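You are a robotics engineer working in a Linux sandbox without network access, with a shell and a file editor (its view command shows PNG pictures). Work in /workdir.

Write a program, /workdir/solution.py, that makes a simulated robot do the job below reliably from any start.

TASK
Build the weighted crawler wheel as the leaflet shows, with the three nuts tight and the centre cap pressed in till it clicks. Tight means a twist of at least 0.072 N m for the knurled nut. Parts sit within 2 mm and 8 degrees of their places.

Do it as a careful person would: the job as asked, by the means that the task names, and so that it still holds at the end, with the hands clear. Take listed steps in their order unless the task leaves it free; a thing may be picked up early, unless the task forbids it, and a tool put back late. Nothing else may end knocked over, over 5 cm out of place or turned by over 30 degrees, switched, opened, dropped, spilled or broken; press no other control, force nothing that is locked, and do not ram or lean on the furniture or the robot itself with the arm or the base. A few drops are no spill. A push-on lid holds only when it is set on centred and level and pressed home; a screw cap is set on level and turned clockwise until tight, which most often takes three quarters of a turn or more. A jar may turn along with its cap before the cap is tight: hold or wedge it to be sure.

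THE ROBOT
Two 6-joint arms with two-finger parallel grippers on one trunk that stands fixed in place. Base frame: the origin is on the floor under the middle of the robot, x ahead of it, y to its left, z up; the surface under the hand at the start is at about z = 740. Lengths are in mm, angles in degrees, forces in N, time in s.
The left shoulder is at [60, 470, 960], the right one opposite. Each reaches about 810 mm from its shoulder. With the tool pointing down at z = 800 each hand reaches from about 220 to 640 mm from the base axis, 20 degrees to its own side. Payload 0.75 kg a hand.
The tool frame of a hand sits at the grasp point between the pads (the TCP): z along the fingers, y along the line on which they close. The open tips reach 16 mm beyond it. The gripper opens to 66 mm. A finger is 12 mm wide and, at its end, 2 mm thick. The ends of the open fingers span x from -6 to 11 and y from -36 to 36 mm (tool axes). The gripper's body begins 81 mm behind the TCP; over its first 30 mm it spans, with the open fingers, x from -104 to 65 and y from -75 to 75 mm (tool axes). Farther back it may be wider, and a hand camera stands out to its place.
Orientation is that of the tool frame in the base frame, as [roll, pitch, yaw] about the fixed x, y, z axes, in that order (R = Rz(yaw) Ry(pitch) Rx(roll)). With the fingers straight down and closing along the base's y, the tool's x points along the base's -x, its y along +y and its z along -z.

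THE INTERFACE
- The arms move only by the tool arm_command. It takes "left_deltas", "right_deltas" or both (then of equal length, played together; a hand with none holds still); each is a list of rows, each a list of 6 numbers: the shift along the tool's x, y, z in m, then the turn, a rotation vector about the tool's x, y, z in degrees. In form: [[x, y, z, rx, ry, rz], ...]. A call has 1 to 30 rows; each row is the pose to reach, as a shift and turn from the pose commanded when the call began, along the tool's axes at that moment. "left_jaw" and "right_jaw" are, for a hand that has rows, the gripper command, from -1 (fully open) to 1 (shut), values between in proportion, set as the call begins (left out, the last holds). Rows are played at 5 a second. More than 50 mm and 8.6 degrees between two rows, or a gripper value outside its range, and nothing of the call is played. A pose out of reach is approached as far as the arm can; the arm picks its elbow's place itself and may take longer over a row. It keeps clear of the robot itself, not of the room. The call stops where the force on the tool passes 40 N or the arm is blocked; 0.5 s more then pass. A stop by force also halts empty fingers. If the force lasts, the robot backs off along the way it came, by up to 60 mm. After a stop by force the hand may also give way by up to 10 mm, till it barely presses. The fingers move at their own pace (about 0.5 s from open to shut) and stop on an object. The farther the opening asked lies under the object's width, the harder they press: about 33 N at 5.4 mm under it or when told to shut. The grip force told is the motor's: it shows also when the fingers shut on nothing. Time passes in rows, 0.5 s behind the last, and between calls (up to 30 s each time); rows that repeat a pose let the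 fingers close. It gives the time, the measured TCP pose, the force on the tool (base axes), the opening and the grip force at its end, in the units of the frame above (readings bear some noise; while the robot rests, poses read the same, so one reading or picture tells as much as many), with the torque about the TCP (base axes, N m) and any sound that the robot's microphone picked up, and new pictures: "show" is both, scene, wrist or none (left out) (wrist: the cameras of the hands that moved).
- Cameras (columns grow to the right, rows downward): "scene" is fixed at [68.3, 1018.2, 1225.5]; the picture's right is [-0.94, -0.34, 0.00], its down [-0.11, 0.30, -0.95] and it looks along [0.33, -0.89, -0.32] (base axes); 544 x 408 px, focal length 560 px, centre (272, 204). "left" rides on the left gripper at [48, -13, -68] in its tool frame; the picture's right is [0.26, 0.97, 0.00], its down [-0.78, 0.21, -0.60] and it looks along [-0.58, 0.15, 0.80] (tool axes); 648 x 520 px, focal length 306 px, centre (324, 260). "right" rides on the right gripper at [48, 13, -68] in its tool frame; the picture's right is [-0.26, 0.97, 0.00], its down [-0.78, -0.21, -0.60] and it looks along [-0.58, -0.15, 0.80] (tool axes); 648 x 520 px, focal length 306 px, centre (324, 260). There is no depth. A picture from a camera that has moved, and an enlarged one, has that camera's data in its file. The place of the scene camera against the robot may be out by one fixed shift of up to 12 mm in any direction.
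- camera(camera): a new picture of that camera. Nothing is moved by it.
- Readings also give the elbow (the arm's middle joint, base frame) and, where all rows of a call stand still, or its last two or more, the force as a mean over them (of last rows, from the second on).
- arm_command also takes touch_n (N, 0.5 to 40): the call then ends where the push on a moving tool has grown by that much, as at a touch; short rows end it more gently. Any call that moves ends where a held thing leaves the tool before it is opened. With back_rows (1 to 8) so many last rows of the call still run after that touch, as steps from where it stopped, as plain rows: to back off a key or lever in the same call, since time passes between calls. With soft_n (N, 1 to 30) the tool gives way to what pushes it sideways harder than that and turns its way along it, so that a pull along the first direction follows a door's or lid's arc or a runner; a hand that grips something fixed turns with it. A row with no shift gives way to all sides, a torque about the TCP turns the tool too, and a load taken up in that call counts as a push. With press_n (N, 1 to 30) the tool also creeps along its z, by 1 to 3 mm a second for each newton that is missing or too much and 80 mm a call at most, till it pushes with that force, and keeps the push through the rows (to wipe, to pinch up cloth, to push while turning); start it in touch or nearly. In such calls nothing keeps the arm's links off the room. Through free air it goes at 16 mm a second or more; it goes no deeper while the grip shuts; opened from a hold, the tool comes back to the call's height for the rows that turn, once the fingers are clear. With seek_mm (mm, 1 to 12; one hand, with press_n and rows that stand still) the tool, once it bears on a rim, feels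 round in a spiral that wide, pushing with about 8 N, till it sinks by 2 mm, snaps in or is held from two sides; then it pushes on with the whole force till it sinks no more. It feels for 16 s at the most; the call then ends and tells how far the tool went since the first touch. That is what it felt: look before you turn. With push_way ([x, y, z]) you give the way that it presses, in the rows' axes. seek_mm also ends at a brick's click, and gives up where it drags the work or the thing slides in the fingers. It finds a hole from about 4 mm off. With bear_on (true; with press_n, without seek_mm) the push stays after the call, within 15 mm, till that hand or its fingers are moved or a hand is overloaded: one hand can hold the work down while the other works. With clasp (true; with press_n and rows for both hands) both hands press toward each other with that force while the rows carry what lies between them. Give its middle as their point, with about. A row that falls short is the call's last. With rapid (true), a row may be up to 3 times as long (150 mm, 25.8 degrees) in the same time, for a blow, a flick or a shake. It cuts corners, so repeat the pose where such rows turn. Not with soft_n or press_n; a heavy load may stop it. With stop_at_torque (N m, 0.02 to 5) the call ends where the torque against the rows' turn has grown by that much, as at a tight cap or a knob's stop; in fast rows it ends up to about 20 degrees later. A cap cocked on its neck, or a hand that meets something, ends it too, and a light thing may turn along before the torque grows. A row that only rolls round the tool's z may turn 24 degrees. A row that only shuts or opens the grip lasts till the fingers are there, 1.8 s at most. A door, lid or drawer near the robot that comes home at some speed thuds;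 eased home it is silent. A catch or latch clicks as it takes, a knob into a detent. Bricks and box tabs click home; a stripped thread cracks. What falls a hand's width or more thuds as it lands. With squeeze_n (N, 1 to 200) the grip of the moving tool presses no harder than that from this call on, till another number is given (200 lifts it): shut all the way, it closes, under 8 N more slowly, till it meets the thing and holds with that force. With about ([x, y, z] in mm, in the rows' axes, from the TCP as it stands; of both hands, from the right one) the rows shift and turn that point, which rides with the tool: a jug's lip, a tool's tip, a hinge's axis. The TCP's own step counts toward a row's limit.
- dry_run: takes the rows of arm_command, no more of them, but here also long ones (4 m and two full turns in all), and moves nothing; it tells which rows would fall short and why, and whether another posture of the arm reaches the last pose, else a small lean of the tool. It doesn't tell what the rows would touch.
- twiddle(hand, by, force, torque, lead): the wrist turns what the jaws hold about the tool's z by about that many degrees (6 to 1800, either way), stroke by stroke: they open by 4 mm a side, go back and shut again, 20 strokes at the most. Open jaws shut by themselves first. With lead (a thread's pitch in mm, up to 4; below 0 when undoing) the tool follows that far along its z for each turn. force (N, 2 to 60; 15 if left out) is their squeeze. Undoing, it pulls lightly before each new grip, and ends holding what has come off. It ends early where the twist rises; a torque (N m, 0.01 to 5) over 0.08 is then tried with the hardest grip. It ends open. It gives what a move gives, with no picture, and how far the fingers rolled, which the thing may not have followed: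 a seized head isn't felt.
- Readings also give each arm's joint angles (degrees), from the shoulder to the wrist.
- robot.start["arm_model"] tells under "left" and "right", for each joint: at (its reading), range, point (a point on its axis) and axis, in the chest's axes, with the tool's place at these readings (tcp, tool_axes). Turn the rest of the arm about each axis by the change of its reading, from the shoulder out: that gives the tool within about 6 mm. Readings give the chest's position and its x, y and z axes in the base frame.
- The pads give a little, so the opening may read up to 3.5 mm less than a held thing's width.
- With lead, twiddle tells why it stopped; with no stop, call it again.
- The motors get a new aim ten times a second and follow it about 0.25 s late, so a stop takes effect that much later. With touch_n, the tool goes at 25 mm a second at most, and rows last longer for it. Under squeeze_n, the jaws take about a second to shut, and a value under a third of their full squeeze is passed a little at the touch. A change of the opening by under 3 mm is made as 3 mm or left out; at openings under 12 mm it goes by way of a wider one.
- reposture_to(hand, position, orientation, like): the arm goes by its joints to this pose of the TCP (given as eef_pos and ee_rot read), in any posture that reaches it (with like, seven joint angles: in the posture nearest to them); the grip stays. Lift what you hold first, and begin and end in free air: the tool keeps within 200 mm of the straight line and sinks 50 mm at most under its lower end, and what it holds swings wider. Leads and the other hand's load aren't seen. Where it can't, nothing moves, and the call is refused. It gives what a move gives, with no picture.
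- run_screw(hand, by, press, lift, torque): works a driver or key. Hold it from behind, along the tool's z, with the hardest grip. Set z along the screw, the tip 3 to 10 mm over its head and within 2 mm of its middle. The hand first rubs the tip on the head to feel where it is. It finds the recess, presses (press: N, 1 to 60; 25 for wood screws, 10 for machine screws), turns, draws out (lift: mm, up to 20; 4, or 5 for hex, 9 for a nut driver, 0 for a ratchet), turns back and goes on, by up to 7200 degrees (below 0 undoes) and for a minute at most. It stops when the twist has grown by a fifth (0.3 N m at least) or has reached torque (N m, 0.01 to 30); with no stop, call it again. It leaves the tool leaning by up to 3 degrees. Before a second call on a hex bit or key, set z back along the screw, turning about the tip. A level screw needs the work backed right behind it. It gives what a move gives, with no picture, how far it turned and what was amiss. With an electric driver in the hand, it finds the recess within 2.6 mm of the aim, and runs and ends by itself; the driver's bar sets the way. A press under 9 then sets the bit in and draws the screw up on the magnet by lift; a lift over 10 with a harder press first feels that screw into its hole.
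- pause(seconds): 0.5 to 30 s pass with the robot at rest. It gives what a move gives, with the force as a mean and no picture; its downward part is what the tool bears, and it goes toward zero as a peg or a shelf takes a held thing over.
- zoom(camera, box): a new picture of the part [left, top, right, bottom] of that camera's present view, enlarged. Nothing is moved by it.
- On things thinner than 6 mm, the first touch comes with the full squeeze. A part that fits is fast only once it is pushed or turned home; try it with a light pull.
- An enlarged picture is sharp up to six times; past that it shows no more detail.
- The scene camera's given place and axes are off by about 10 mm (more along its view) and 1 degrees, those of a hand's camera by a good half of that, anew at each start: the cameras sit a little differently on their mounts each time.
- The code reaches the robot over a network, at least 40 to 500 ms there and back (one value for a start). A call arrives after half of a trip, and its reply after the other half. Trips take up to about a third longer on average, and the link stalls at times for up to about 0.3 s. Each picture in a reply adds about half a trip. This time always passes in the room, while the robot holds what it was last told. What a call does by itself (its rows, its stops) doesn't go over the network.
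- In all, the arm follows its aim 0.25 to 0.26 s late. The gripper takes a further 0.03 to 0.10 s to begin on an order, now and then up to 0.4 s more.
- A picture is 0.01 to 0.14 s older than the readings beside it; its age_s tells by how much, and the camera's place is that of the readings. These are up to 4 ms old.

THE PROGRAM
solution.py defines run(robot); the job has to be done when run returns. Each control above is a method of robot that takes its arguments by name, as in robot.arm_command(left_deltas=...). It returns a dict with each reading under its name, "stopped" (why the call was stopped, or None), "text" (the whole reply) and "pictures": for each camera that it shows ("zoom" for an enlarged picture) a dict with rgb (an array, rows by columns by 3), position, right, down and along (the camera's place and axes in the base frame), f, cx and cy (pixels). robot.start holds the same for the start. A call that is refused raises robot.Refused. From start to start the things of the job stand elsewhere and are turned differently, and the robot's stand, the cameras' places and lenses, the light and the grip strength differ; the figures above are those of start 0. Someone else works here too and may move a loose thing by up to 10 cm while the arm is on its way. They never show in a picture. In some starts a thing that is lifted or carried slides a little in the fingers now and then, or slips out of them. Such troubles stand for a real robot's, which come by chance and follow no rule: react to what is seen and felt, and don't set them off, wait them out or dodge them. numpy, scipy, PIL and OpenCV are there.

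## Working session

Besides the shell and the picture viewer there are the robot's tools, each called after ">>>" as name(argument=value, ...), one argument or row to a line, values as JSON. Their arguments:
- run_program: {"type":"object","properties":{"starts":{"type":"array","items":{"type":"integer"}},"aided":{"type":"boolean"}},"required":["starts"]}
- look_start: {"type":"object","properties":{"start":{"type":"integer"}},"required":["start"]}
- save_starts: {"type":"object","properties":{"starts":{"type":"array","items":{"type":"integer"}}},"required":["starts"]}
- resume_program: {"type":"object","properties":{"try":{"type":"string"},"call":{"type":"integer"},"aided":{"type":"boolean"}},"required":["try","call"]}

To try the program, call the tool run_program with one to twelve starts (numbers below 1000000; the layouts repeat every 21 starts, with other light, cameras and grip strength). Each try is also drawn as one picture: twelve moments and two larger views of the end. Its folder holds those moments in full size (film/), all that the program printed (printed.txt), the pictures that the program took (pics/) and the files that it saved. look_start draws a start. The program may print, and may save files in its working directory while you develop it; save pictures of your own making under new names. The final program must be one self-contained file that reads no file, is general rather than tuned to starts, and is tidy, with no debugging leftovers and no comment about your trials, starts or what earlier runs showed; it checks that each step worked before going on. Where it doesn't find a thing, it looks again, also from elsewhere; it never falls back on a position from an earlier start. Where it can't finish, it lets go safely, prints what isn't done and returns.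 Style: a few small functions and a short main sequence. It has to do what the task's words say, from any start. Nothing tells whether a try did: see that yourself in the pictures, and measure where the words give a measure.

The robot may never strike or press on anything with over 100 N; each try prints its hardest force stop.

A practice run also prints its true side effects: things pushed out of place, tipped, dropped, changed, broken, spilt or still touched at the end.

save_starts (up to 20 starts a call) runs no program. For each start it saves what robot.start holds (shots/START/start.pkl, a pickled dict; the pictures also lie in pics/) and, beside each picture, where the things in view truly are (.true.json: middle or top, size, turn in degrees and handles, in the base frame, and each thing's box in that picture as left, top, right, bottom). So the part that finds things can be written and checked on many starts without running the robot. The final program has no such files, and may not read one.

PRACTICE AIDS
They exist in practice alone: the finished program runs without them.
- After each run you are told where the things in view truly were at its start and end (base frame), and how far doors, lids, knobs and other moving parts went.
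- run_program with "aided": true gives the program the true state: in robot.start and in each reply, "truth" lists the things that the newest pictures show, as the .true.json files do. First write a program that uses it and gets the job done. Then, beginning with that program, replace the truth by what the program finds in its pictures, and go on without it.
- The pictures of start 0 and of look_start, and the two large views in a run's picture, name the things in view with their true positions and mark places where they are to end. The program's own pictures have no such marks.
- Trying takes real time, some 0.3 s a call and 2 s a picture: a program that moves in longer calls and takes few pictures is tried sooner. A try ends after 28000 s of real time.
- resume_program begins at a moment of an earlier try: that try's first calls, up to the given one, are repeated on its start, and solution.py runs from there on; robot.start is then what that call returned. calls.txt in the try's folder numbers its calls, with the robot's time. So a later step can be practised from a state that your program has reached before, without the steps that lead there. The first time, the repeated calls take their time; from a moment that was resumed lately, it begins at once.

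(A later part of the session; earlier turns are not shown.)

```bash
cd /workdir && cat src/e_survey.py src/f_handle.py
```

```text
# ---------------------------------------------------------------- finding the parts

LOOKOUTS = np.array([(x, y, TABLE) for y, way in ((-130, -1), (-410, 1), (410, -1), (130, 1))
                     for x in (270, 400, 530, 670)[::way]])


def look_at(cell, arm, point):
    """Turn the camera on a point of the bench, past the fingers and from as steeply as the arm can manage."""
    tilt, spin, distance = grid(range(-10, 50, 5), range(-60, 61, 15), (300, 340, 380))
    aims = shift(carry(arm.mount, np.outer(distance, (0, -.37, .93))))
    poses = pointing(arm.side, point, tilt, 0, spin) @ inv(aims)
    cost = abs(tilt) + abs(distance - 340) / 6 + abs(spin - 50 * np.sin(2 * cell.setbacks)) / 3
    travel(cell, arm, poses[np.argmin(cost + 100 * np.maximum(0, 5 - slack(arm.joints(poses))))], opening=66)


def tones(rgb):
    """Redness, yellowness and lightness."""
    return np.log(np.float32(rgb) + 8) @ np.array([[1, 0, 0], [-1, 1, 1], [0, -1, 0]], np.float32)


def flatten(view):
    """The picture's tones laid on the bench's map, against those of the wood, which the arm keeps; and what it covers."""
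    spots = np.dstack([*(np.indices(CELLS) * PITCH + CORNER[:, None, None]), np.full(CELLS, BOARD)])
    rays = origin(view.camera) - spots
    seen = (rays[..., 2] > .6 * norm(rays, axis=2)) & (spots[..., 0] > STAND[0] + 15)
    seen[seen] = ~view.hides(spots[seen], 3)
    flat = cv2.warpPerspective(tones(view.rgb), view.plane(spots[0, 0], PITCH)[:, (1, 0, 2)], CELLS[::-1],
                               flags=cv2.INTER_LINEAR | cv2.WARP_INVERSE_MAP)
    light = flat[seen & (flat[..., 2] > np.percentile(flat[seen, 2], 90) - .5)]
    warmth = light[:, 0] + light[:, 1]
    view.arm.wood = np.median(light[abs(warmth - np.percentile(warmth, 88)) < .1], 0)
    return flat - view.arm.wood, seen


def opened(mask, margin):
    """A mask without what is thinner than twice the margin."""
    return grown(1 - grown(np.uint8(mask == 0), margin), margin)


def closed(mask, margin):
    return 1 - opened(mask == 0, margin)


def colours(view):
    """Which squares of the bench's map show which colour in a picture; the leaflet and all behind it is paper."""
    flat, seen = flatten(view)
    red, yellow, light = np.moveaxis(flat, -1, 0)
    neutral = np.hypot(red + .1, yellow + .2) < .1
    paper = opened(seen & neutral & (light > -.6), 6)
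    paper[:(BACK - CORNER[0]) // PITCH] = 0
    paper = grown(closed(np.maximum.accumulate(paper), 50), 2) > 0
    masks = {'board': np.hypot(red + .38, yellow + .32) < .14, 'wood': (abs(red) < .12) & (abs(yellow) < .17) & ~neutral,
             'red': (red > .7) & (yellow < .1), 'blue': yellow < -.52, 'grey': neutral & (light > -.7),
             'brass': (yellow - red / 2 > .16) & (red < .36),
             'dark': (light < -.65) & (abs(red + .1) < .2) & (abs(yellow + .1) < .3)}
    masks['steel'] = masks['dark'] | neutral & (light < -.2)
    _, labels, stats, _ = cv2.connectedComponentsWithStats(closed(seen & (masks['blue'] | masks['brass'] & (light > -.4)), 4))
    leads = grown(np.uint8((stats[labels, 2:4].max(-1) * PITCH > 70) & (labels > 0)), 4)
    wood = opened(seen & (light > -.5) & (masks['board'] | masks['wood']), 8)
    bench = (footprint(np.argwhere(wood) * PITCH + CORNER) > leads) & seen & ~paper
    return {'seen': seen, 'paper': paper & seen, **{name: mask & bench for name, mask in masks.items()}}


def along_ray(view, points, z):
    """Where the camera's rays through the points meet a level."""
    eye = origin(view.camera)
    return eye + (points - eye) * (z - eye[2]) / (points[..., 2:] - eye[2])


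def blobs(cell, view, masks, kind):
    """The middles of the patches that could be a part of this kind, and are no known part."""
    known = np.zeros(CELLS, np.uint8)
    for shape, T in cell.things():
        known |= footprint(along_ray(view, carry(T, shape.skin), BOARD))
    mask = opened(closed(masks[kind.colour], 2 if kind.small else 4) > grown(known, 6), 2)
    _, labels, stats, centres = cv2.connectedComponentsWithStats(mask)
    cut = set(labels[grown(np.uint8(~masks['seen']), 2) > 0]) if kind.small else ()
    for k, (*_, width, height, area) in enumerate(stats * (1, 1, PITCH, PITCH, PITCH**2)):
        if k and k not in cut and kind.area[0] < area < kind.area[1] and max(width, height) < 4 * kind.shape.radius + 40:
            yield along_ray(view, np.r_[centres[k, ::-1] * PITCH + CORNER, BOARD], 743 + min(kind.shape.height, 24) / 2)


def chart(cell, pictures):
    """Enter the boards, the holders on them and the leaflet into the bench's map."""
    votes = {name: sum(np.int32(masks[name]) for masks in pictures) for name in pictures[0]}
    boards = np.zeros(CELLS, np.uint8)
    for outline in cv2.findContours(opened(votes['board'] > votes['wood'], 4), cv2.RETR_EXTERNAL, cv2.CHAIN_APPROX_NONE)[0]:
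        if cv2.contourArea(outline) * PITCH**2 > 3000:
            cv2.fillConvexPoly(boards, np.int32(cv2.boxPoints(cv2.minAreaRect(outline)).round()), 1)
    holders = opened((votes['wood'] > votes['board']) > grown(1 - boards, 8), 2)
    behind = np.cumsum(np.maximum.accumulate(opened(2 * votes['paper'] > votes['seen'], 8)), 0) * PITCH
    heights = [grown(boards, 2) * BOARD, holders * (BOARD + 9), TABLE + LEAFLET_SLOPE * np.minimum(behind, 200)]
    cell.ground = np.float32(np.max([cell.ground, *heights], 0))


def upright(T, shape):
    """The pose with its lean taken out, about the shape's middle."""
    return shift(origin(T @ shift(shape.middle))) @ rz(heading(T[:, 0])) @ shift(-shape.middle)


def rested(kind, T):
    """A measured pose put into the form that the grips are laid out for."""
    if kind.reversible and lean(T) > 120:
        T = kind.turned_over(T)
    if lean(T) < (18 if kind.small else 2):
        return upright(T, kind.shape)
    return T @ rz(heading(T[2, :2])) if kind.small and not kind.repeat else T


def guesses(kind, middle, usual):
    """The usual ways, or the less usual ones, in which a part may rest with its middle at a point."""
    turns = rz(np.arange(0, kind.repeat or 1, 10))
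    if kind.small:
        yaw, pitch = grid(range(0, 180 if kind.reversible else 360, 15), [90] if usual else [25, 50, 70, 110, 135, 160])
        turns = np.concatenate([turns @ ry(0 if usual else 180), rz(yaw) @ ry(pitch) @ rz(30)])
    elif not usual:
        turns = (turn(polar(14, ALL_ROUND[::3]))[:, None] @ turns).reshape(-1, 4, 4)
    return shift(middle) @ turns @ shift(-kind.shape.middle)


def span(shape):
    return 2.4 * np.hypot(shape.radius, shape.height / 2) + 12


def steely(view, T):
    """Tells whether the picture is the colour of steel where a nut at T would be."""
    inside = cv2.fillConvexPoly(np.uint8(0 * view.rgb[..., 0]), cv2.convexHull(np.int32(view.project(carry(T, NUT.skin)))), 1)
    return inside.any() and norm((np.median(tones(view.rgb[inside > 0]), 0) - view.arm.wood)[:2] - (-.06, -.16)) < .125


def observe(arm, part, reach=14, bar=.55):
    """Measure how a loose part rests; tells whether it was seen with a score over the bar."""
    view = snap(arm, part.middle, span(part.shape) + 1.5 * reach)
    T, score = locate(view, part.shape, guesses(part.kind, part.middle, True), reach, RESTING)
    first = score
    if .3 < score < .7:
        other, rival = locate(view, part.shape, guesses(part.kind, part.middle, False), reach, RESTING)
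        T, score = (other, rival) if rival > max(score + .05, .7 * part.kind.small) else (T, score)
    seen = score > bar and (part.kind is not NUTS or steely(view, T))
    dbg('   observe', part.kind.name, arm.side, first, score if seen else -score, origin(T @ shift(part.shape.middle)), origin(T @ shift(part.shape.middle)) - part.middle, lean(T), nearest_truth(part.kind, T)); show(view, [(part.shape, T)])
    if seen:
        part.pose, part.score = rested(part.kind, T), score
    return seen


def nearest_arm(cell, point):
    return min(cell.arms, key=lambda arm: norm(point - SHOULDER[arm.side]))


def search(cell, point, kinds, bar=.69):
    """Look at a point of the bench and enter the new parts of these kinds that show there; gives the colours seen."""
    arm = nearest_arm(cell, point)
    look_at(cell, arm, point)
    view = snap(arm)
    masks = colours(view)
    for kind in kinds:
        for middle in blobs(cell, view, masks, kind):
            part = Part(kind, shift(middle - kind.shape.middle))
            if observe(arm, part, 12 + kind.shape.radius / 2, bar if kind.small else .55) and not any(
                    shape is part.shape and norm(origin(T @ shift(shape.middle)) - part.middle) < 2 * shape.radius + 6
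                    for shape, T in cell.things()):
                cell.loose.append(part)
    return masks


def survey(cell):
    """Look over the whole bench for the parts and for what stands in the way."""
    chart(cell, [search(cell, point, BY_SIZE) for point in LOOKOUTS])


def find(cell, kind):
    """The most clearly seen loose part of a kind. If none is known, search, beginning where a part was last missed."""
    looks = product((.69, .6), sorted(LOOKOUTS, key=lambda point: norm(point - cell.missed)))
    while not any(part.kind is kind for part in cell.loose):
        bar, point = next(looks, (None, None))
        if not bar:
            raise Trouble(f'no {kind.name} is to be seen')
        search(cell, point, [kind], bar)
    return max((part for part in cell.loose if part.kind is kind), key=lambda part: part.score)


def learn_arms(cell):
    """Learn how each camera sits on its hand, find the barrel, and learn the joints' errors from it."""
    cell.barrel, cell.sightings, cell.places = None, [], []
    for arm in cell.arms:
        arm.error = np.zeros(12)
        arm.posture(arm.joints(stance(arm, 14, 290 + 15 * cell.setbacks)))
        arm.parked = True
        if find_mount(arm) < .6:
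            raise Trouble(f'the {arm.side} camera does not see its fingers well')
    cell.barrel, cell.loose = find(cell, BARRELS), []
    cell.barrel.pose = shift((*cell.barrel.middle[:2], TABLE))
    for arm in sorted(cell.arms, key=lambda arm: arm.parked):
        study_barrel(cell, arm, (90, 130, 170), 5)


# ---------------------------------------------------------------- picking up and putting down

def intrusion(heights, tools, opening, margin):
    """How deep the hand would dip into the things on the bench, if they were wider by the margin."""
    skin = hand_skin(opening)
    points = carry(tools, skin)
    needed = np.where(skin[:, 2] < -45, lookup(grown(heights, margin + 10), points) + 5,
                      lookup(grown(heights, margin), points))
    return (needed + .4 - points[..., 2]).max(-1, initial=0)


def gape(kind):
    """The opening at which the fingers go round a part."""
    return min(66, kind.width + (9 if kind.small else 14))


def strain(q):
    """A cost for joints near their limits or far from an easy posture."""
    return 3 * np.maximum(0, 5 - slack(q)) + .03 * abs(q[..., 5]) + .05 * abs(q[..., 3])


def open_spots(heights, arm, radius):
    """Points of the bare table, away from the site and at an easy reach, with room for a part."""
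    x, y = grid(range(260, 520, 12), range(-468, 469, 12))
    spots = np.c_[x, y, 0 * x + TABLE]
    unease = abs(norm((spots - SHOULDER[arm.side])[:, :2], axis=1) - 450)
    for margin in (25, 8):
        free = ((lookup(grown(heights, radius + margin), spots) < TABLE + 1) & (unease < 140) & (abs(y) < 490 - radius)
                & (norm((spots - SITE)[:, :2], axis=1) > 85 + margin + radius))
        if free.any():
            break
    return spots[free][np.argsort(unease[free])[:200]]


def choose_grip(cell, part, whim):
    """The best arm and grip for a part as it rests; `whim` stirs the choice. Gives the arm and the grip's number."""
    kind, options = part.kind, []
    skin = carry(part.pose, part.shape.skin)
    floor = skin[:, 2].min()
    heights = cell.relief(without=part)
    cramped = {arm: len(open_spots(heights, arm, part.shape.radius)) < 5 for arm in cell.arms}
    heights = heights - max(0, lookup(cell.ground, skin).min() - floor)
    heights = np.where(heights > floor + 3.5, heights, floor).astype(np.float32)
    for arm, pose in product(cell.arms, [part.pose] + [kind.turned_over(part.pose)] * (kind.reversible and kind.small)):
        tools = pose @ kind.grips
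        q = arm.joints(tools)
        fit = np.flatnonzero((tools[:, 2, 2] < -.55) & (abs(tools[:, 2, 1]) < .3) & (slack(q) > 0)
                             & (slack(arm.joints(up(45) @ tools)) > 0))
        cost = (kind.costs[fit] + strain(q[fit]) + 40 * abs(tools[fit, 2, 1]) + .03 * norm(q[fit] - arm.q, axis=1)
                + 150 * intrusion(heights, tools[fit], gape(kind), 2) + 3 * intrusion(heights, tools[fit], gape(kind), 6)
                + 8 * np.sin(np.radians(q[fit, 5] + 137 * whim)) * bool(whim) + 50 * cramped[arm])
        options += [(cost[k], arm, fit[k], pose) for k in np.argsort(cost)[:1] if cost[k] < 700]
    if not options:
        part.score -= .2
        raise Trouble(f'the {kind.name} cannot be reached where it lies')
    cost, arm, number, part.pose = min(options, key=lambda option: option[0])
    dbg('grip for', kind.name, arm.side, cost, 'direct', kind.direct[number], 'tilt', lean(part.pose @ kind.grips[number] @ ry(180)), arm.joints(part.pose @ kind.grips[number]))
    return arm, number


def hover(cell, part):
    """Bring a hand over a part and measure it from there; gives the arm and the number of the grip to use."""
    misses = 0
    arm, number = choose_grip(cell, part, cell.setbacks)
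    for _ in range(5):
        travel(cell, arm, part.pose @ part.kind.grips[number], opening=max(gape(part.kind), 44))
        seen, looker = observe(arm, part), arm
        misses += not seen
        if misses > 1:
            break
        arm, number = choose_grip(cell, part, cell.setbacks + misses)
        change = inv(arm.pose) @ part.pose @ part.kind.grips[number]
        if seen and arm is looker and lean(change) < 11 and norm(rotvec(change)) < 35:
            return arm, number
    cell.lose(part)
    raise Trouble(f'the {part.kind.name} is not where it was')


def check_grip(arm):
    """Measure how the part sits in the fingers; tells whether it was seen there."""
    holds(arm)
    part = arm.load
    view = snap(arm, origin(arm.pose @ part.grip @ shift(part.shape.middle)), span(part.shape))
    view.tool, view.camera, view.load = np.eye(4), arm.mount, None
    swung = nudge(np.outer((0, -8, 8), (0, 0, 0, 0, 1, 0)), TIP) @ part.grip
    doubt = np.array([5, .4 if part.kind.small else 3, 3, 1.5, 15, 2 if part.kind.small else 10])
    grip, score = max((refine([(view, part.shape)], T, doubt, prior=part.grip)
                       for T in [part.grip] + candidates(view, part.shape, swung, 6)), key=lambda fit: fit[1])
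    dbg('   grip', score, arm.opening, origin(grip), origin(grip) - origin(part.grip), rotvec(grip @ inv(part.grip))); show(view, [(part.shape, grip)])
    if score > .35:
        part.grip = grip
    return score > .35


def gripping(arm):
    return -5 < arm.opening - arm.load.kind.width < 3


def holds(arm):
    if not gripping(arm):
        raise Trouble(f'the {arm.load.kind.name} is not in the fingers')


def pick(cell, part):
    """Take a loose part; gives the arm and whether its grip will do for fitting the part."""
    arm, number = hover(cell, part)
    tool = part.pose @ part.kind.grips[number]
    arm.line(raised(cell, arm, tool), up(14) @ tool, opening=gape(part.kind))
    descend(arm, tool)
    arm.jaws(0, rows=4)
    part.grip = inv(arm.pose) @ part.pose
    part.grip[1, 3] -= origin(inv(arm.pose) @ tool)[1]
    arm.load = part
    dbg('   shut', arm.opening)
    holds(arm)
    arm.line(up(5) @ arm.pose, up(12) @ arm.pose, raised(cell, arm, up(13) @ arm.pose))
    holds(arm)
    return arm, part.kind.direct[number]


def let_go(cell, arm, gap):
    """Open the fingers by that much more than the part's width, and rise."""
    part, arm.load = arm.load, None
    part.pose = arm.pose @ part.grip
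    arm.jaws(min(66, part.kind.width + gap), squeeze_n=200)
    dbg('   opened', arm.opening)
    arm.line(up(5) @ arm.pose, up(12) @ arm.pose, raised(cell, arm, up(30) @ arm.pose))


def grip_yaw(part):
    """The turn about the part's axis at which the fingers hold it."""
    return heading(inv(part.grip)[:, 1]) - 90


def choose_place(cell, arm, spots=None):
    """Where to put the held part: upright if the grip allows, else lying with its foot away from the shoulder."""
    part, heights = arm.load, cell.relief(without=arm.load)
    spots = open_spots(heights, arm, part.shape.radius) if spots is None else spots
    if not len(spots):
        raise Trouble(f'there is no room to put the {part.kind.name} down')
    number, yaw = grid(range(len(spots)), ALL_ROUND)
    spots = spots[number.astype(int)]
    outward = heading(spots - SHOULDER[arm.side])
    lying = up(part.kind.width / 2) @ ry(-90) @ shift(-part.shape.middle)
    for rest, yaw_cost in ((np.eye(4), 0), (lying, .3))[:1 + part.kind.small]:
        poses = shift(spots) @ rz(outward + yaw) @ rest @ rz(-grip_yaw(part))
        tools = poses @ inv(part.grip)
        q = arm.joints(tools)
        fit = np.flatnonzero((slack(q) > 1) & (slack(arm.joints(up(60) @ tools)) > 0))
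        cost = strain(q[fit]) + .1 * norm(q[fit] - arm.q, axis=1) + yaw_cost * abs((yaw[fit] + 180) % 360 - 180)
        if part.kind is BARRELS:  # a stud that points away from the robot would leave no good hold for its nut
            cost += 2 * np.maximum(15, abs(heading(poses[fit, :, 0]) % 120 - 60))
        fit = fit[np.argsort(cost)[:600]]
        fit = fit[intrusion(heights, up(1.5) @ tools[fit], gape(part.kind), 6) == 0]
        if len(fit):
            return poses[fit[0]]
    raise Trouble(f'there is no room to put the {part.kind.name} down')


def put_down(cell, arm, spots=None):
    part, pose = arm.load, choose_place(cell, arm, spots)
    dbg('put', origin(pose), lean(pose), arm.joints(pose @ inv(part.grip)))
    travel(cell, arm, pose @ inv(part.grip))
    check_grip(arm)
    arm.line(*up(np.array([14, 8, 4, 2, 0, -2])) @ pose @ inv(part.grip))
    dbg('   down', origin(arm.pose @ part.grip) - origin(pose))
    let_go(cell, arm, 7)
    part.pose = rested(part.kind, part.pose)


def fetch(cell, kind):
    """Get a part into a hand in a grip that will do for fitting it, by way of the table if need be."""
    part = find(cell, kind)
    for _ in range(4):
        arm, direct = pick(cell, part)
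        if direct:
            return arm
        put_down(cell, arm)
    raise Trouble(f'the {kind.name} could not be got into a good grip')


def free_hand(cell, arm):
    """Put down what a hand still holds, or look below it for what it has lost."""
    if gripping(arm):
        return put_down(cell, arm)
    part, arm.load = arm.load, None
    below = origin(arm.pose @ part.grip @ shift(part.shape.middle))
    below[2] = lookup(cell.relief(without=part), below) + min(part.shape.radius, part.shape.height / 2)
    part.pose = shift(below - part.shape.middle)
    rise(cell, arm)
    arm.line(up(40) @ arm.pose, opening=66)
    if part is not cell.barrel and not observe(arm, part, 35):
        cell.lose(part)
```

```bash
cd /workdir && cat src/g_build.py src/h_nuts.py src/i_main.py
```

```text
# ---------------------------------------------------------------- building the wheel

SITE = np.array([335, 0, TABLE])
GAP = 4.5  # how much wider than a part the fingers open among the studs


def bring_barrel(cell):
    """Carry the barrel to where both hands reach it pointing straight down."""
    for part in cell.loose:
        if norm((part.middle - SITE)[:2]) < part.shape.radius + 75:
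            put_down(cell, pick(cell, part)[0])
    arm, _ = pick(cell, cell.barrel)
    put_down(cell, arm, SITE[None])
    for arm in (arm, cell.arms[arm is cell.arms[0]]):
        study_barrel(cell, arm, (70, 100, 140), 4)


def vantage(cell, arm, T):
    """A pose beside T from which the camera sees much of the wheel past the fingers and their load."""
    points = carry(cell.barrel.pose, cell.guide().edges(np.array([0, 1, 150]))[:, :3])

    def worth(step):
        q = arm.joints(T @ shift(step))
        return min(.8, 1 - View(arm, q).hides(points).mean()) - norm(step) / 400 - (slack(q) < 0)

    return T @ shift(max(block(range(-60, 31, 10), range(-90, 91, 15), [0]), key=worth))


def sight_wheel(cell, arm, reach):
    """Measure the wheel's place, which may be off by `reach`; gives the picture if the wheel was seen within that."""
    guide, turns = cell.guide(), np.arange(-21, 22, 7) if reach < 10 else np.arange(-56, 60, 7)
    view = snap(arm, origin(cell.barrel.pose @ up(guide.height - 15)), 74 + 2 * reach)
    prior = shift((*origin(cell.barrel.pose)[:2], TABLE)) @ rz(heading(cell.barrel.pose[:, 0]))
    T, score = locate(view, guide, prior @ rz(turns), reach, UPRIGHT)
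    dbg('   wheel', reach, score, origin(T), lean(T), origin(T) - origin(cell.barrel.pose), rotvec(T @ inv(cell.barrel.pose))); show(view, [(guide, T)])
    if score > .5 and norm(origin(T - prior)[:2]) < reach:
        cell.barrel.pose = T
        return view
    return None


def check_wheel(cell, arm):
    """Measure the wheel's place from close by, with a wider search if it has been moved; gives the picture."""
    view = sight_wheel(cell, arm, 7) or sight_wheel(cell, arm, 45) and sight_wheel(cell, arm, 7)
    if not view:
        raise Trouble('the wheel is not where it was')
    return view


def find_wheel(cell):
    """Look for the wheel from high above."""
    arm = nearest_arm(cell, cell.barrel.middle)
    look_at(cell, arm, cell.barrel.middle)
    if not (sight_wheel(cell, arm, 30) or sight_wheel(cell, arm, 120)):
        raise Trouble('the wheel is not to be seen')


def choose_seat(cell, arm, place):
    """The held part's pose in the barrel's frame, at no height, with the turn that suits the arm best
    and keeps the opening fingers off the studs and nuts."""
    part, kind = arm.load, arm.load.kind
    seats = shift(place) @ rz(np.arange(0, 360, kind.repeat or 15) - (0 if kind.repeat else grip_yaw(part)))
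    q = arm.joints(tool_at(cell, arm, seats, kind.entry))
    if slack(q).max() < -1:
        raise Trouble('the wheel is out of reach')
    tall = (6.5, RING_TOP + 11) if kind is CAPS else (2, STUD_TIP)
    tops = np.vstack([arc(*tall, stud)[:, :3] for stud in STUDS])
    room = off_fingers(carry(part.grip @ inv(seats @ up(kind.entry - (kind.depth or 6))), tops), kind.width + GAP)
    cost = abs(q[:, 5] + 150) if kind is NUTS else strain(q) - 10 * np.minimum(room, 4)
    dbg('   seat', room[np.argmin(cost + 1000 * (slack(q) < -1))], room.max())
    return seats[np.argmin(cost + 1000 * (slack(q) < -1))]


def line_up(cell, arm, place):
    """Measure the held part against the wheel from above its place; gives its seat."""
    seat = choose_seat(cell, arm, place)
    travel(cell, arm, vantage(cell, arm, raised(cell, arm, tool_at(cell, arm, seat, STUD_TIP))))
    if not check_grip(arm):
        raise Trouble(f'the {arm.load.kind.name} does not sit well in the fingers')
    check_wheel(cell, arm)
    return seat


def tool_at(cell, arm, seat, height):
    return cell.barrel.pose @ seat @ up(height) @ inv(arm.load.grip)


def offset(cell, arm, seat):
    """Where the held part's foot is, seen from its seat."""
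    return origin(inv(cell.barrel.pose @ seat) @ arm.pose @ arm.load.grip)


def peck(cell, arm, seat):
    """Lower the held part gently at its place until it goes in; tells whether it did."""
    kind = arm.load.kind
    arm.line(*tool_at(cell, arm, seat, np.array([STUD_TIP + 12, kind.entry + 9, kind.entry + 4])))
    lead = -.3 * offset(cell, arm, seat) * (1, 1, 0)
    dbg('   over', offset(cell, arm, seat))
    for attempt in range(6):
        heights = kind.entry + np.array([4] * 2 * bool(attempt) + [3, 2, .5, -1, -3, -4.5])
        arm.line(*tool_at(cell, arm, seat @ shift(lead + polar(.6 * (attempt > 1), 137 * attempt)), heights))
        off = offset(cell, arm, seat)
        dbg('   peck', off, arm.robot.last[arm.side + '_ft_force'])
        if off[2] < kind.entry - 2.3 if kind is not NUTS else norm(off[:2]) < 1.3:
            return True
        lead -= .35 * np.clip(off, -2, 2) * (1, 1, 0)
    return False


def insert(cell, arm, place):
    """Line the held part up with its place and lower it in; gives its seat."""
    kind = arm.load.kind
    for _ in range(3):
        seat = line_up(cell, arm, place)
        if peck(cell, arm, seat):
            if kind.depth:
                arm.line(up(kind.entry - kind.depth - offset(cell, arm, seat)[2]) @ arm.pose, speed=3)
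                dbg('   deep', offset(cell, arm, seat))
            holds(arm)
            return seat
    raise Trouble(f'the {kind.name} does not go into its place')


def sits(cell, arm, kind, rest):
    """Tells whether a fitted part shows at its rest, from where the hand is or from one of two other places."""
    edges, top = cell.guide(Shape([crown(kind.shape, rest)])), rest @ up(kind.shape.height)
    for T in [arm.pose] + viewpoints(cell, arm, origin(cell.barrel.pose @ top), (60,), 2):
        travel(cell, arm, T, opening=66)
        view = check_wheel(cell, arm)
        pose, score = refine([(view, edges)], cell.barrel.pose, np.array([2., 2, 2, 1, 1, 1]))
        seen, due = origin(inv(view.camera) @ np.array([pose, cell.barrel.pose]) @ top)
        miss = norm(seen * due[2] / seen[2] - due)
        dbg('   sits', kind.name, score, miss, cell.barrel.pose[2, 3], lean(cell.barrel.pose), nearest_truth(kind, cell.barrel.pose @ rest)); show(view, [(edges, pose)])
        if score > .45 and miss < 1.2:
            return True
    return False


# ---------------------------------------------------------------- the nuts and the cap

TWIST = .12  # N m: well over the 0.072 asked for, as the arm feels a twist only roughly
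ROLLS = np.arange(-160, 151, 10)
HAND_BOXES = np.array([(-7, 12, 20, 16), (-14, 16, 29, 0), (-21, 21, 39, -20), (-25, 21, 44, -37),
                       (-32, 38, 78, -81), (38, 65, 28, -61), (-106, -32, 34, -103)])


def clearance(points):
    """How far points, in a tool's frame, keep from that hand and the space behind it."""
    x, y, z = np.moveaxis(points[..., None, :], -1, 0)
    back, front, side, low = HAND_BOXES.T
    gaps = np.maximum(0, [np.maximum(back - x, x - front), abs(y) - side, z - low])
    return norm(gaps, axis=0).min((-1, -2))


def over_stud(cell, arm, stud, tip, roll):
    """The tool straight over a stud, with its fingertips at a height on the wheel and its last joint at `roll`."""
    return pointing(arm.side, carry(cell.barrel.pose, [stud + (0, 0, tip + TIP[2])])[0], spin=roll)


def longest_run(free):
    """The first and last roll of the longest unbroken stretch of free ones."""
    edges = np.flatnonzero(np.diff(np.r_[0, free, 0])).reshape(-1, 2)
    first, last = max(edges, key=lambda pair: pair[1] - pair[0], default=(0, 1))
    return ROLLS[first], ROLLS[last - 1]


def withdrawn(tool):
    return up(25) @ tool @ up(-50)


def holding_poses(cell, stud):
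    """Ways to lay the shut fingertips on the ring, or else on the tyre, across from a stud; and which are on the tyre."""
    aside, yaw, tilt, spin = grid((-50, -20, 0, 20, 50), range(-75, 76, 15), (56, 64, 68, 72), range(-180, 180, 15))
    on_tyre = abs(aside) > 30
    spots = carry(cell.barrel.pose, polar(24 + 15 * on_tyre, heading(-stud) + aside, np.where(on_tyre, TYRE_TOP, RING_TOP)))
    tools = shift(spots) @ rz(heading(origin(cell.barrel.pose) - spots) + yaw) @ ry(180 - tilt) @ rz(spin) @ shift(-TIP)
    dip = spots[:, 2] - carry(tools, hand_skin(0)[:-len(BODY_SKIN)])[..., 2].min(1)
    tools = up(dip) @ tools
    tall = cell.relief() * (cell.relief() > cell.barrel.pose[2, 3] + RING_TOP + 3)
    fit = ((dip < 5) & (intrusion(cell.relief(without=cell.barrel), up(-8) @ tools, 0, 4) == 0)
           & (intrusion(tall, up(-1) @ tools, 0, 2) == 0))
    return tools[fit], on_tyre[fit]


def plan_hold(cell, stud):
    """Which hand holds the wheel and at what pose, which hand turns the nut and between what rolls."""
    tools, on_tyre = holding_poses(cell, stud)
    plans = []
    for holder, turner in (cell.arms, cell.arms[::-1]):
        q = holder.joints(tools)
        fit = (slack(q) > 0) & (slack(holder.joints(withdrawn(tools))) > 0)
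        turning = inv(over_stud(cell, turner, stud, RING_TOP, ROLLS))
        for tool, cost in zip(tools[fit], 4 * strain(q[fit]) + 230 * on_tyre[fit]):
            room = clearance(carry(turning @ tool, hand_skin(0)))
            first, last = longest_run(room > 12)
            if last - first > 80:
                plans.append((last - first + 3 * min(room.min(), 30) - cost, holder, tool, turner, first, last))
    if not plans:
        raise Trouble('no hand can hold the wheel')
    score, *plan = max(plans, key=lambda plan: plan[0])
    dbg('hold', heading(origin(cell.barrel.pose) - carry(cell.barrel.pose, [stud])[0]), len(plans), score, plan[0].side, *plan[3:], plan[0].joints(plan[1]), lean(plan[1] @ ry(180)), heading(-plan[1][:, 2]), 'r', norm(origin(inv(cell.barrel.pose) @ plan[1] @ shift(TIP))[:2]))
    return plan


def press_down(arm):
    """Press on what lies under the fingertips until the arm reads about 15 N."""
    for force in (5, 9, 12, 15):
        reading = arm.bear(force)[arm.side + '_ft_force'][2]
        dbg('   press', force, reading, origin(arm.pose @ shift(TIP)))
        if reading > 14:
            return


def run_down(arm, holder, tool, first, last):
    """Turn the nut under the tool, stroke by stroke; tells whether it twice in a row resisted with the full twist.

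    The hand bears down a little as it turns, or the nut would lift the wheel off the bench."""
    descend(arm, tool)
    for _ in range(2 + 2600 // (last - first)):
        arm.bear(3, wait=4, opening=0)
        stopped = arm.roll(last, 12, stop_at_torque=TWIST)
        dbg('   stroke', arm.q[5], arm.opening, origin(arm.pose) - origin(tool), stopped[:60], origin(holder.pose @ shift(TIP)))
        drift = (origin(arm.pose) - origin(tool)) * (1, 1, 0)
        if not -5 < arm.opening - NUTS.width < 3 or norm(drift) > 6:
            return False
        if stopped:
            press_down(holder)
            arm.bear(3)
            stopped = arm.roll(arm.aim[5] + 22, 2, stop_at_torque=TWIST)
            dbg('   confirm', arm.q[5], arm.opening, origin(arm.pose) - origin(tool), stopped[:60])
            return 'torque' in stopped and -5 < arm.opening - NUTS.width < 3
        arm.line(shift(drift) @ tool @ rz(last - first), opening=24)
        dbg('   lifted', origin(arm.pose) - origin(tool))
        arm.roll(first)
    return False


def tighten(cell, stud):
    """Run a nut down till it is tight, while the other hand keeps the wheel from turning along."""
    holder, hold, arm, first, last = plan_hold(cell, stud)
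    travel(cell, holder, withdrawn(hold), opening=0)
    holder.line(*up(np.array([25, 10, 5, 2, 0, -2])) @ hold)
    arm.parked = False
    above = raised(cell, arm, over_stud(cell, arm, stud, STUD_TIP + 20, first))
    aside = shift(polar(120, heading(SHOULDER[arm.side] - origin(above)))) @ above
    try:
        press_down(holder)
        swing(cell, arm, aside, opening=24)
        arm.line(above)
        check_wheel(cell, arm)
        tight = run_down(arm, holder, over_stud(cell, arm, stud, RING_TOP + 5, first), first, last)
    finally:
        arm.jaws(24, squeeze_n=200)
        arm.line(up(10) @ arm.pose, up(above[2, 3] - arm.pose[2, 3]) @ arm.pose)
        arm.line(shift(origin(aside) - origin(above)) @ arm.pose)
        holder.line(up(12) @ holder.pose, withdrawn(hold))
    travel(cell, arm, above, opening=66)
    cell.fitted[-1] = NUTS, shift(stud) @ up(RING_TOP)
    seen = sits(cell, arm, *cell.fitted[-1])
    dbg('   tight', tight, seen)
    if not tight:
        raise Trouble('a nut is not tight yet')


def start_thread(arm):
    """Give the held nut its first third of a turn, gently."""
    arm.jaws(0, squeeze_n=10)
    arm.roll(arm.aim[5] + 120)


def click_home(arm):
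    """Press the held cap in, harder each time, till it clicks."""
    for force in (6, 10, 14, 18, 23):
        reply = arm.bear(force)
        dbg('   click', force, reply[arm.side + '_ft_force'], origin(arm.pose @ arm.load.grip))
        if 'heard' in reply['text']:
            break
    arm.line(arm.pose)


# ---------------------------------------------------------------- the job

def fit_part(cell, kind, place):
    """Fetch a part, put it into its place on the wheel and see that it sits there."""
    if norm((cell.barrel.middle - SITE)[:2]) > 40 and len(cell.fitted) < 8:
        bring_barrel(cell)
    arm = fetch(cell, kind)
    part, rest = arm.load, insert(cell, arm, place) @ up(kind.rest)
    if kind is NUTS:
        start_thread(arm)
    if kind is CAPS:
        click_home(arm)
    let_go(cell, arm, GAP)
    cell.loose.remove(part)
    cell.fitted.append((kind, rest))
    dbg('   SITS', kind.name, sits(cell, arm, kind, rest))


def recover(cell):
    """After a setback, empty the hands and make sure of the wheel's place."""
    for arm in cell.arms:
        if arm.load:
            free_hand(cell, arm)
    if len({s[0] for s in cell.sightings}) == 2:
        find_wheel(cell)


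def attempt(cell, step, *arguments):
    """Do a step, with up to five more tries."""
    for tries in range(6):
        try:
            if tries:
                recover(cell)
            return step(cell, *arguments)
        except Trouble as trouble:
            dbg('!!!! TROUBLE', trouble, traceback.format_exc())
            cell.setbacks += 1
            if tries == 5:
                raise


def plan():
    """The steps in the leaflet's order, each as its name, its function and the function's arguments."""
    steps = [('learn the arms', learn_arms), ('find the parts', survey), ('set the barrel up', bring_barrel)]
    for kind in HUBS, SLUGS, FACES, TYRES, RINGS, NUTS, CAPS:
        for place in kind.places:
            steps.append((f'fit a {kind.name}', fit_part, kind, place))
            if kind is NUTS:
                steps.append(('tighten a nut', tighten, place))
    return steps


def run(robot):
    robot = Log(robot)
    cell, steps = restore(robot, STATE) if STATE else Cell(robot), plan()
    steps = steps[getattr(cell, 'done', 0):]
    try:
        while steps:
            attempt(cell, *steps[0][1:])
            cell.done = getattr(cell, 'done', 0) + 1; checkpoint(cell, 's%d' % cell.done)
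            if cell.done >= STOP: break
            steps.pop(0)
        print('The wheel is built.')
    except Trouble as trouble:
        print(f'Stopped, as {trouble}. Not done:', '; '.join(step[0] for step in steps))
    for arm in cell.arms:
        with suppress(Trouble):
            if arm.load:
                free_hand(cell, arm)
            park(cell, arm)
```

```bash
cd /workdir && cat src/dev.py src/devdraw.py exp1.py mk.sh ed.py dv2.py mo.sh
```

```text
# ---- dev harness
import pickle, time, builtins, base64, zlib, traceback
np.set_printoptions(precision=2, suppress=True, linewidth=200)
_out=open('dbg.txt','w'); _L=[None]; _shown=[0]
def dbg(*a):
    _out.write('[%d %.0fs c%.0f] '%(_L[0].n,_L[0].clock,time.process_time())+' '.join('%.2f'%x if isinstance(x,float) else str(x) for x in a)+'\n'); _out.flush()
def show(view,items):
    _shown[0]+=1
    cv2.imwrite('o_%04d_%03d.jpg'%(_L[0].n,_shown[0]),overlay(view,items),[1,88])
    d={k:v for k,v in view.__dict__.items() if k not in('arm','load','rgb')}; d.update(mount=view.arm.mount,side=view.arm.side,n=_L[0].n,items=[(SHAPES.get(id(s)),T) for s,T in items],load=view.load and (SHAPES.get(id(view.load[0])),view.load[1]))
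    with open('views.pkl','ab') as f: pickle.dump(d,f)
SHAPES={id(v):k for k,v in list(globals().items()) if isinstance(v,Shape)}
KINDS={k:v for k,v in list(globals().items()) if isinstance(v,Kind)}
def things(r,name): return [t for t in r['truth'] if t['name']==name]
class Log:
    def __init__(s, robot):
        s._r=robot; s.start=robot.start; s.Refused=robot.Refused; s.n=0; s.last=robot.start; s.truth=None; s.seen={}; s.clock=0; _L[0]=s
    def __getattr__(s,name):
        f=getattr(s._r,name)
        def g(**kw):
            r=f(**kw); s.n+=1; s.last=r; s.clock=r.get('clock',s.clock)
            if r.get('truth'):
                s.truth=r['truth']
                for t in s.truth: s.seen[t['name'],tuple(t.get('centre',[0]))]=t
            ex=[l for l in r['text'].split('\n') if not l.startswith(('clock','left_','right_','chest','pictures','left joints allow','right joints allow'))]
            if name not in('zoom','camera') and (ex or r.get('stopped')): dbg('   #',name,r.get('stopped'),ex)
            return r
        return g
def _kn(k): return [n for n,v in KINDS.items() if v is k][0]
def checkpoint(cell,label):
    _L[0].pause(seconds=.5)
    P=lambda p: None if p is None else (_kn(p.kind),p.pose,p.grip,p.score)
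    st=dict(clock=_L[0].last['clock'],n=_L[0].n,label=label,ground=cell.ground,barrel=P(cell.barrel),loose=[P(p) for p in cell.loose],fitted=[(_kn(k),T) for k,T in cell.fitted],
        rest={k:v for k,v in cell.__dict__.items() if k not in('arms','ground','barrel','loose','fitted')},
        arms=[{k:(v if k!='load' else None if v is None else cell.loose.index(v) if v in cell.loose else -1) for k,v in a.__dict__.items() if k not in('robot','pair')} for a in cell.arms])
    open('ck_%04d_%s.txt'%(_L[0].n,label),'w').write(base64.b64encode(zlib.compress(pickle.dumps(st))).decode())
    dbg('==== checkpoint',label,_L[0].last.get('clock'))
def restore(robot,text):
    S=[pickle.loads(zlib.decompress(base64.b64decode(t))) for t in text.split()]; st=min(S,key=lambda s:abs(s.get('clock',1e4)-robot.start.get('clock',1e4))); c=Cell.__new__(Cell); robot.n=st['n']
    def P(x):
        if x is None: return None
        p=Part(KINDS[x[0]],x[1]); p.grip=x[2]; p.score=x[3] if len(x)>3 else .8; return p
    c.__dict__.update(st['rest']); c.ground=st['ground']; c.barrel=P(st['barrel']); c.loose=[P(x) for x in st['loose']]; c.fitted=[(KINDS[k],T) for k,T in st['fitted']]; c.arms=[]
    for d in st['arms']:
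        a=Arm.__new__(Arm); a.__dict__.update(d); a.robot=robot; a.load=None if d['load'] is None else c.barrel if d['load']<0 else c.loose[d['load']]; c.arms.append(a); a.pair=c.arms
    return c
STATE=None
STOP=99
TRUE_NAMES={'barrel':'wheel barrel','tyre':'crawler tyre'}
def nearest_truth(kind,T):
    m=origin(T@shift(kind.shape.middle)); L=[t for t in (_L[0].truth or []) if t['name']==TRUE_NAMES.get(kind.name,kind.name)]
    if not L: return 'T none'
    t=min(L,key=lambda t:norm(t['centre']-m)); return 'T %s d%.0f tilt %s yaw %s'%(t['centre'],norm(t['centre']-m),t.get('tilt'),t.get('yaw'))

def overlay(view,items,scale=1):
    im=(255*(view.rgb/255.)**.7).astype(np.uint8)[...,::-1].copy()
    if scale!=1: im=cv2.resize(im,None,fx=scale,fy=scale,interpolation=cv2.INTER_CUBIC)
    for shape,T in items:
        for u in view.outline(shape,T)[1]: cv2.circle(im,tuple(int(x) for x in np.round(((u+.5)*scale-.5)*16)),14,(0,255,0),-1,cv2.LINE_AA,4)
    return im
def sheet(ims,cols,name,scale=1):
    ims=list(ims)+[ims[0]*0]*(-len(ims)%cols)
    im=np.vstack([np.hstack(ims[i:i+cols]) for i in range(0,len(ims),cols)])
    cv2.imwrite(name,cv2.resize(im,None,fx=scale,fy=scale,interpolation=cv2.INTER_AREA))

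def over_stud(cell, arm, stud, tip, roll):
    return pointing(arm.side, carry(cell.barrel.pose, [stud + (0, 0, tip)])[0], spin=roll) @ shift(-TIP)

def wheel_truth():
    L=_L[0].truth or []
    return [(t['name'][:7],t['centre'],t.get('yaw')) for t in L if t['name']=='wheel barrel' or t['name']=='knurled nut' and t['centre'][2]>785]

def stroke(cell, arm, stud, first, by, force, twist, step=8.3):
    check_wheel(cell, arm); dbg('TRUTH', wheel_truth())
    tool = over_stud(cell, arm, stud, RING_TOP + 5.5, first)
    descend(arm, tool)
    r = arm.bear(force, wait=4, opening=0)
    start = arm.q[5]; dbg('   shut', arm.opening, origin((arm.pose - tool) @ shift(TIP)), r[arm.side + '_ft_force'])
    try:
        stopped = arm.wind(by, step, stop_at_torque=twist)
    except Trouble as t:
        stopped = False; dbg('!!', t)
    turned = arm.q[5] - start
    dbg('STROKE', force, twist, stopped, turned, arm.opening, origin((arm.pose - tool) @ shift(TIP)), arm.robot.last[arm.side + '_ft_force'], arm.robot.last[arm.side + '_moment'])
    arm.line(*[arm.pose] * 3, up(12) @ arm.pose, opening=24)
    arm.roll(first)
    return stopped, turned

def tighten(cell, stud):
    arm = nearest_arm(cell, carry(cell.barrel.pose, [stud])[0]); first = -125
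    travel(cell, arm, over_stud(cell, arm, stud, STUD_TIP + 14, first), opening=24)
    for k in range(8):
        stopped, turned = stroke(cell, arm, stud, first, 250, 6, .12)
        cell.fitted[-1] = NUTS, cell.fitted[-1][1] @ up(-turned / 360 * .7)
    check_wheel(cell, arm); dbg('TRUTH', wheel_truth())
    tool = over_stud(cell, arm, stud, RING_TOP + 6, first)
    descend(arm, tool)
    arm.jaws(0, rows=4)
    for force, twist, step, by in [(12,.03,3,91),(12,.03,3,91),(12,.05,3,31),(12,.07,3,31),(12,.09,3,31),(12,.12,3,31),(12,.12,3,31),(12,.15,3,31),(12,.15,6,31),(12,.2,6,31),(16,.2,3,31)]:
        r = arm.bear(force); start = arm.q[5]
        stopped = arm.wind(by, step, stop_at_torque=twist)
        snap(arm)
        dbg('STROKE', force, twist, step, stopped, arm.q[5] - start, arm.opening, origin((arm.pose - tool) @ shift(TIP)), r[arm.side + '_ft_force'][2], wheel_truth())
    arm.line(*[arm.pose] * 3, up(12) @ arm.pose, opening=24)
#!/bin/bash
# mk.sh STOP [checkpoint files]
cat src/[a-i]_*.py src/dev.py src/devdraw.py > solution.py; echo "STOP=$1" >> solution.py; shift
if [ -n "$1" ]; then echo "STATE='$(for f in "$@"; do cat $f; echo -n ' '; done)'" >> solution.py; fi
python -m py_compile solution.py && wc -l solution.py
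def sub(f,a,b,n=1):
    s=open('src/'+f).read()
    assert s.count(a)>=1,(f,a)
    open('src/'+f,'w').write(s.replace(a,b) if n==0 else s.replace(a,b,n))
def between(f,a,b,new):
    s=open('src/'+f).read(); i=s.index(a); j=s.index(b,i) if b else len(s)
    open('src/'+f,'w').write(s[:i]+new+s[j:])
for f in('a_core','b_shapes','c_vision','d_cell','e_survey','f_handle','g_build','h_nuts','devdraw'): exec(open(f'src/{f}.py').read())
import pickle,glob,time
np.set_printoptions(precision=2,suppress=True,linewidth=200)
def dbg(*a): pass
def show(*a): pass
def nearest_truth(*a): pass
def unpack(d):
    v=View.__new__(View); v.__dict__.update(d); v.load=None; v.arm=type('A',(),dict(mount=d['mount'],side=d['side'])); return v
def load(s):
    d=pickle.load(open(glob.glob(f'runs/*_start{s}/data.pkl')[-1],'rb')); d['views']=[unpack(v) for v in d['views']]; return d
STARTS=[63,65,66,67,68,70,72,75,76,77,78,80]
NAMES={'brass slug':SLUGS,'hex hub':HUBS,'knurled nut':NUTS,'centre cap':CAPS,'spoked face':FACES,'bead ring':RINGS,'crawler tyre':TYRES,'wheel barrel':BARRELS}
import json
def shots(run):
    out=[]; f=open(f'runs/{run}/views.pkl','rb')
    while True:
        try: d=pickle.load(f)
        except EOFError: return out
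        out.append(d)
def picture(run,n,name='zoom'):
    return cv2.imread(glob.glob(f'runs/{run}/pics/%03d_{name}.png'%n)[0])[...,::-1].copy()
def picture_files(run):
    calls=[int(l.split()[0]) for l in open(f'runs/{run}/calls.txt') if l.split()[-1] in('zoom','camera')]
    files=sorted((f for f in glob.glob(f'runs/{run}/pics/*.png') if '/000_' not in f),key=lambda f:int(f.split('/')[-1].split('_')[0]))
    return dict(zip(calls[-len(files):],files))
def rgb_of(f): return cv2.imread(f)[...,::-1].copy()
def view_of(d,files):
    v=unpack(d); v.rgb=rgb_of(files[d['n']]); return v
def overview_of(d,files):
    n=max(k for k,f in files.items() if k<d['n'] and 'zoom' not in f and d['side'] in f); v=unpack(d); v.rgb=rgb_of(files[n]); j=json.load(open(files[n][:-3]+'json'))
    v.f=j['f']; v.centre=np.array([j['cx'],j['cy']])-.5; return v,n
import base64,zlib
KINDS={k:v for k,v in list(globals().items()) if isinstance(v,Kind)}
def restore(f):
    st=pickle.loads(zlib.decompress(base64.b64decode(open(glob.glob(f)[0]).read()))); c=Cell.__new__(Cell)
    def P(x):
        if x is None: return None
        p=Part(KINDS[x[0]],x[1]); p.grip=x[2]; p.score=x[3]; return p
    c.__dict__.update(st['rest']); c.ground=st['ground']; c.barrel=P(st['barrel']); c.loose=[P(x) for x in st['loose']]; c.fitted=[(KINDS[k],T) for k,T in st['fitted']]; c.arms=[]
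    for d in st['arms']:
        a=Arm.__new__(Arm); a.__dict__.update(d); a.load=None; c.arms.append(a); a.pair=c.arms
    return c
#!/bin/bash
# mo.sh cols scale files...
c=$1; s=$2; shift; shift; python mont.py v/a.png $c $s "$@"
```

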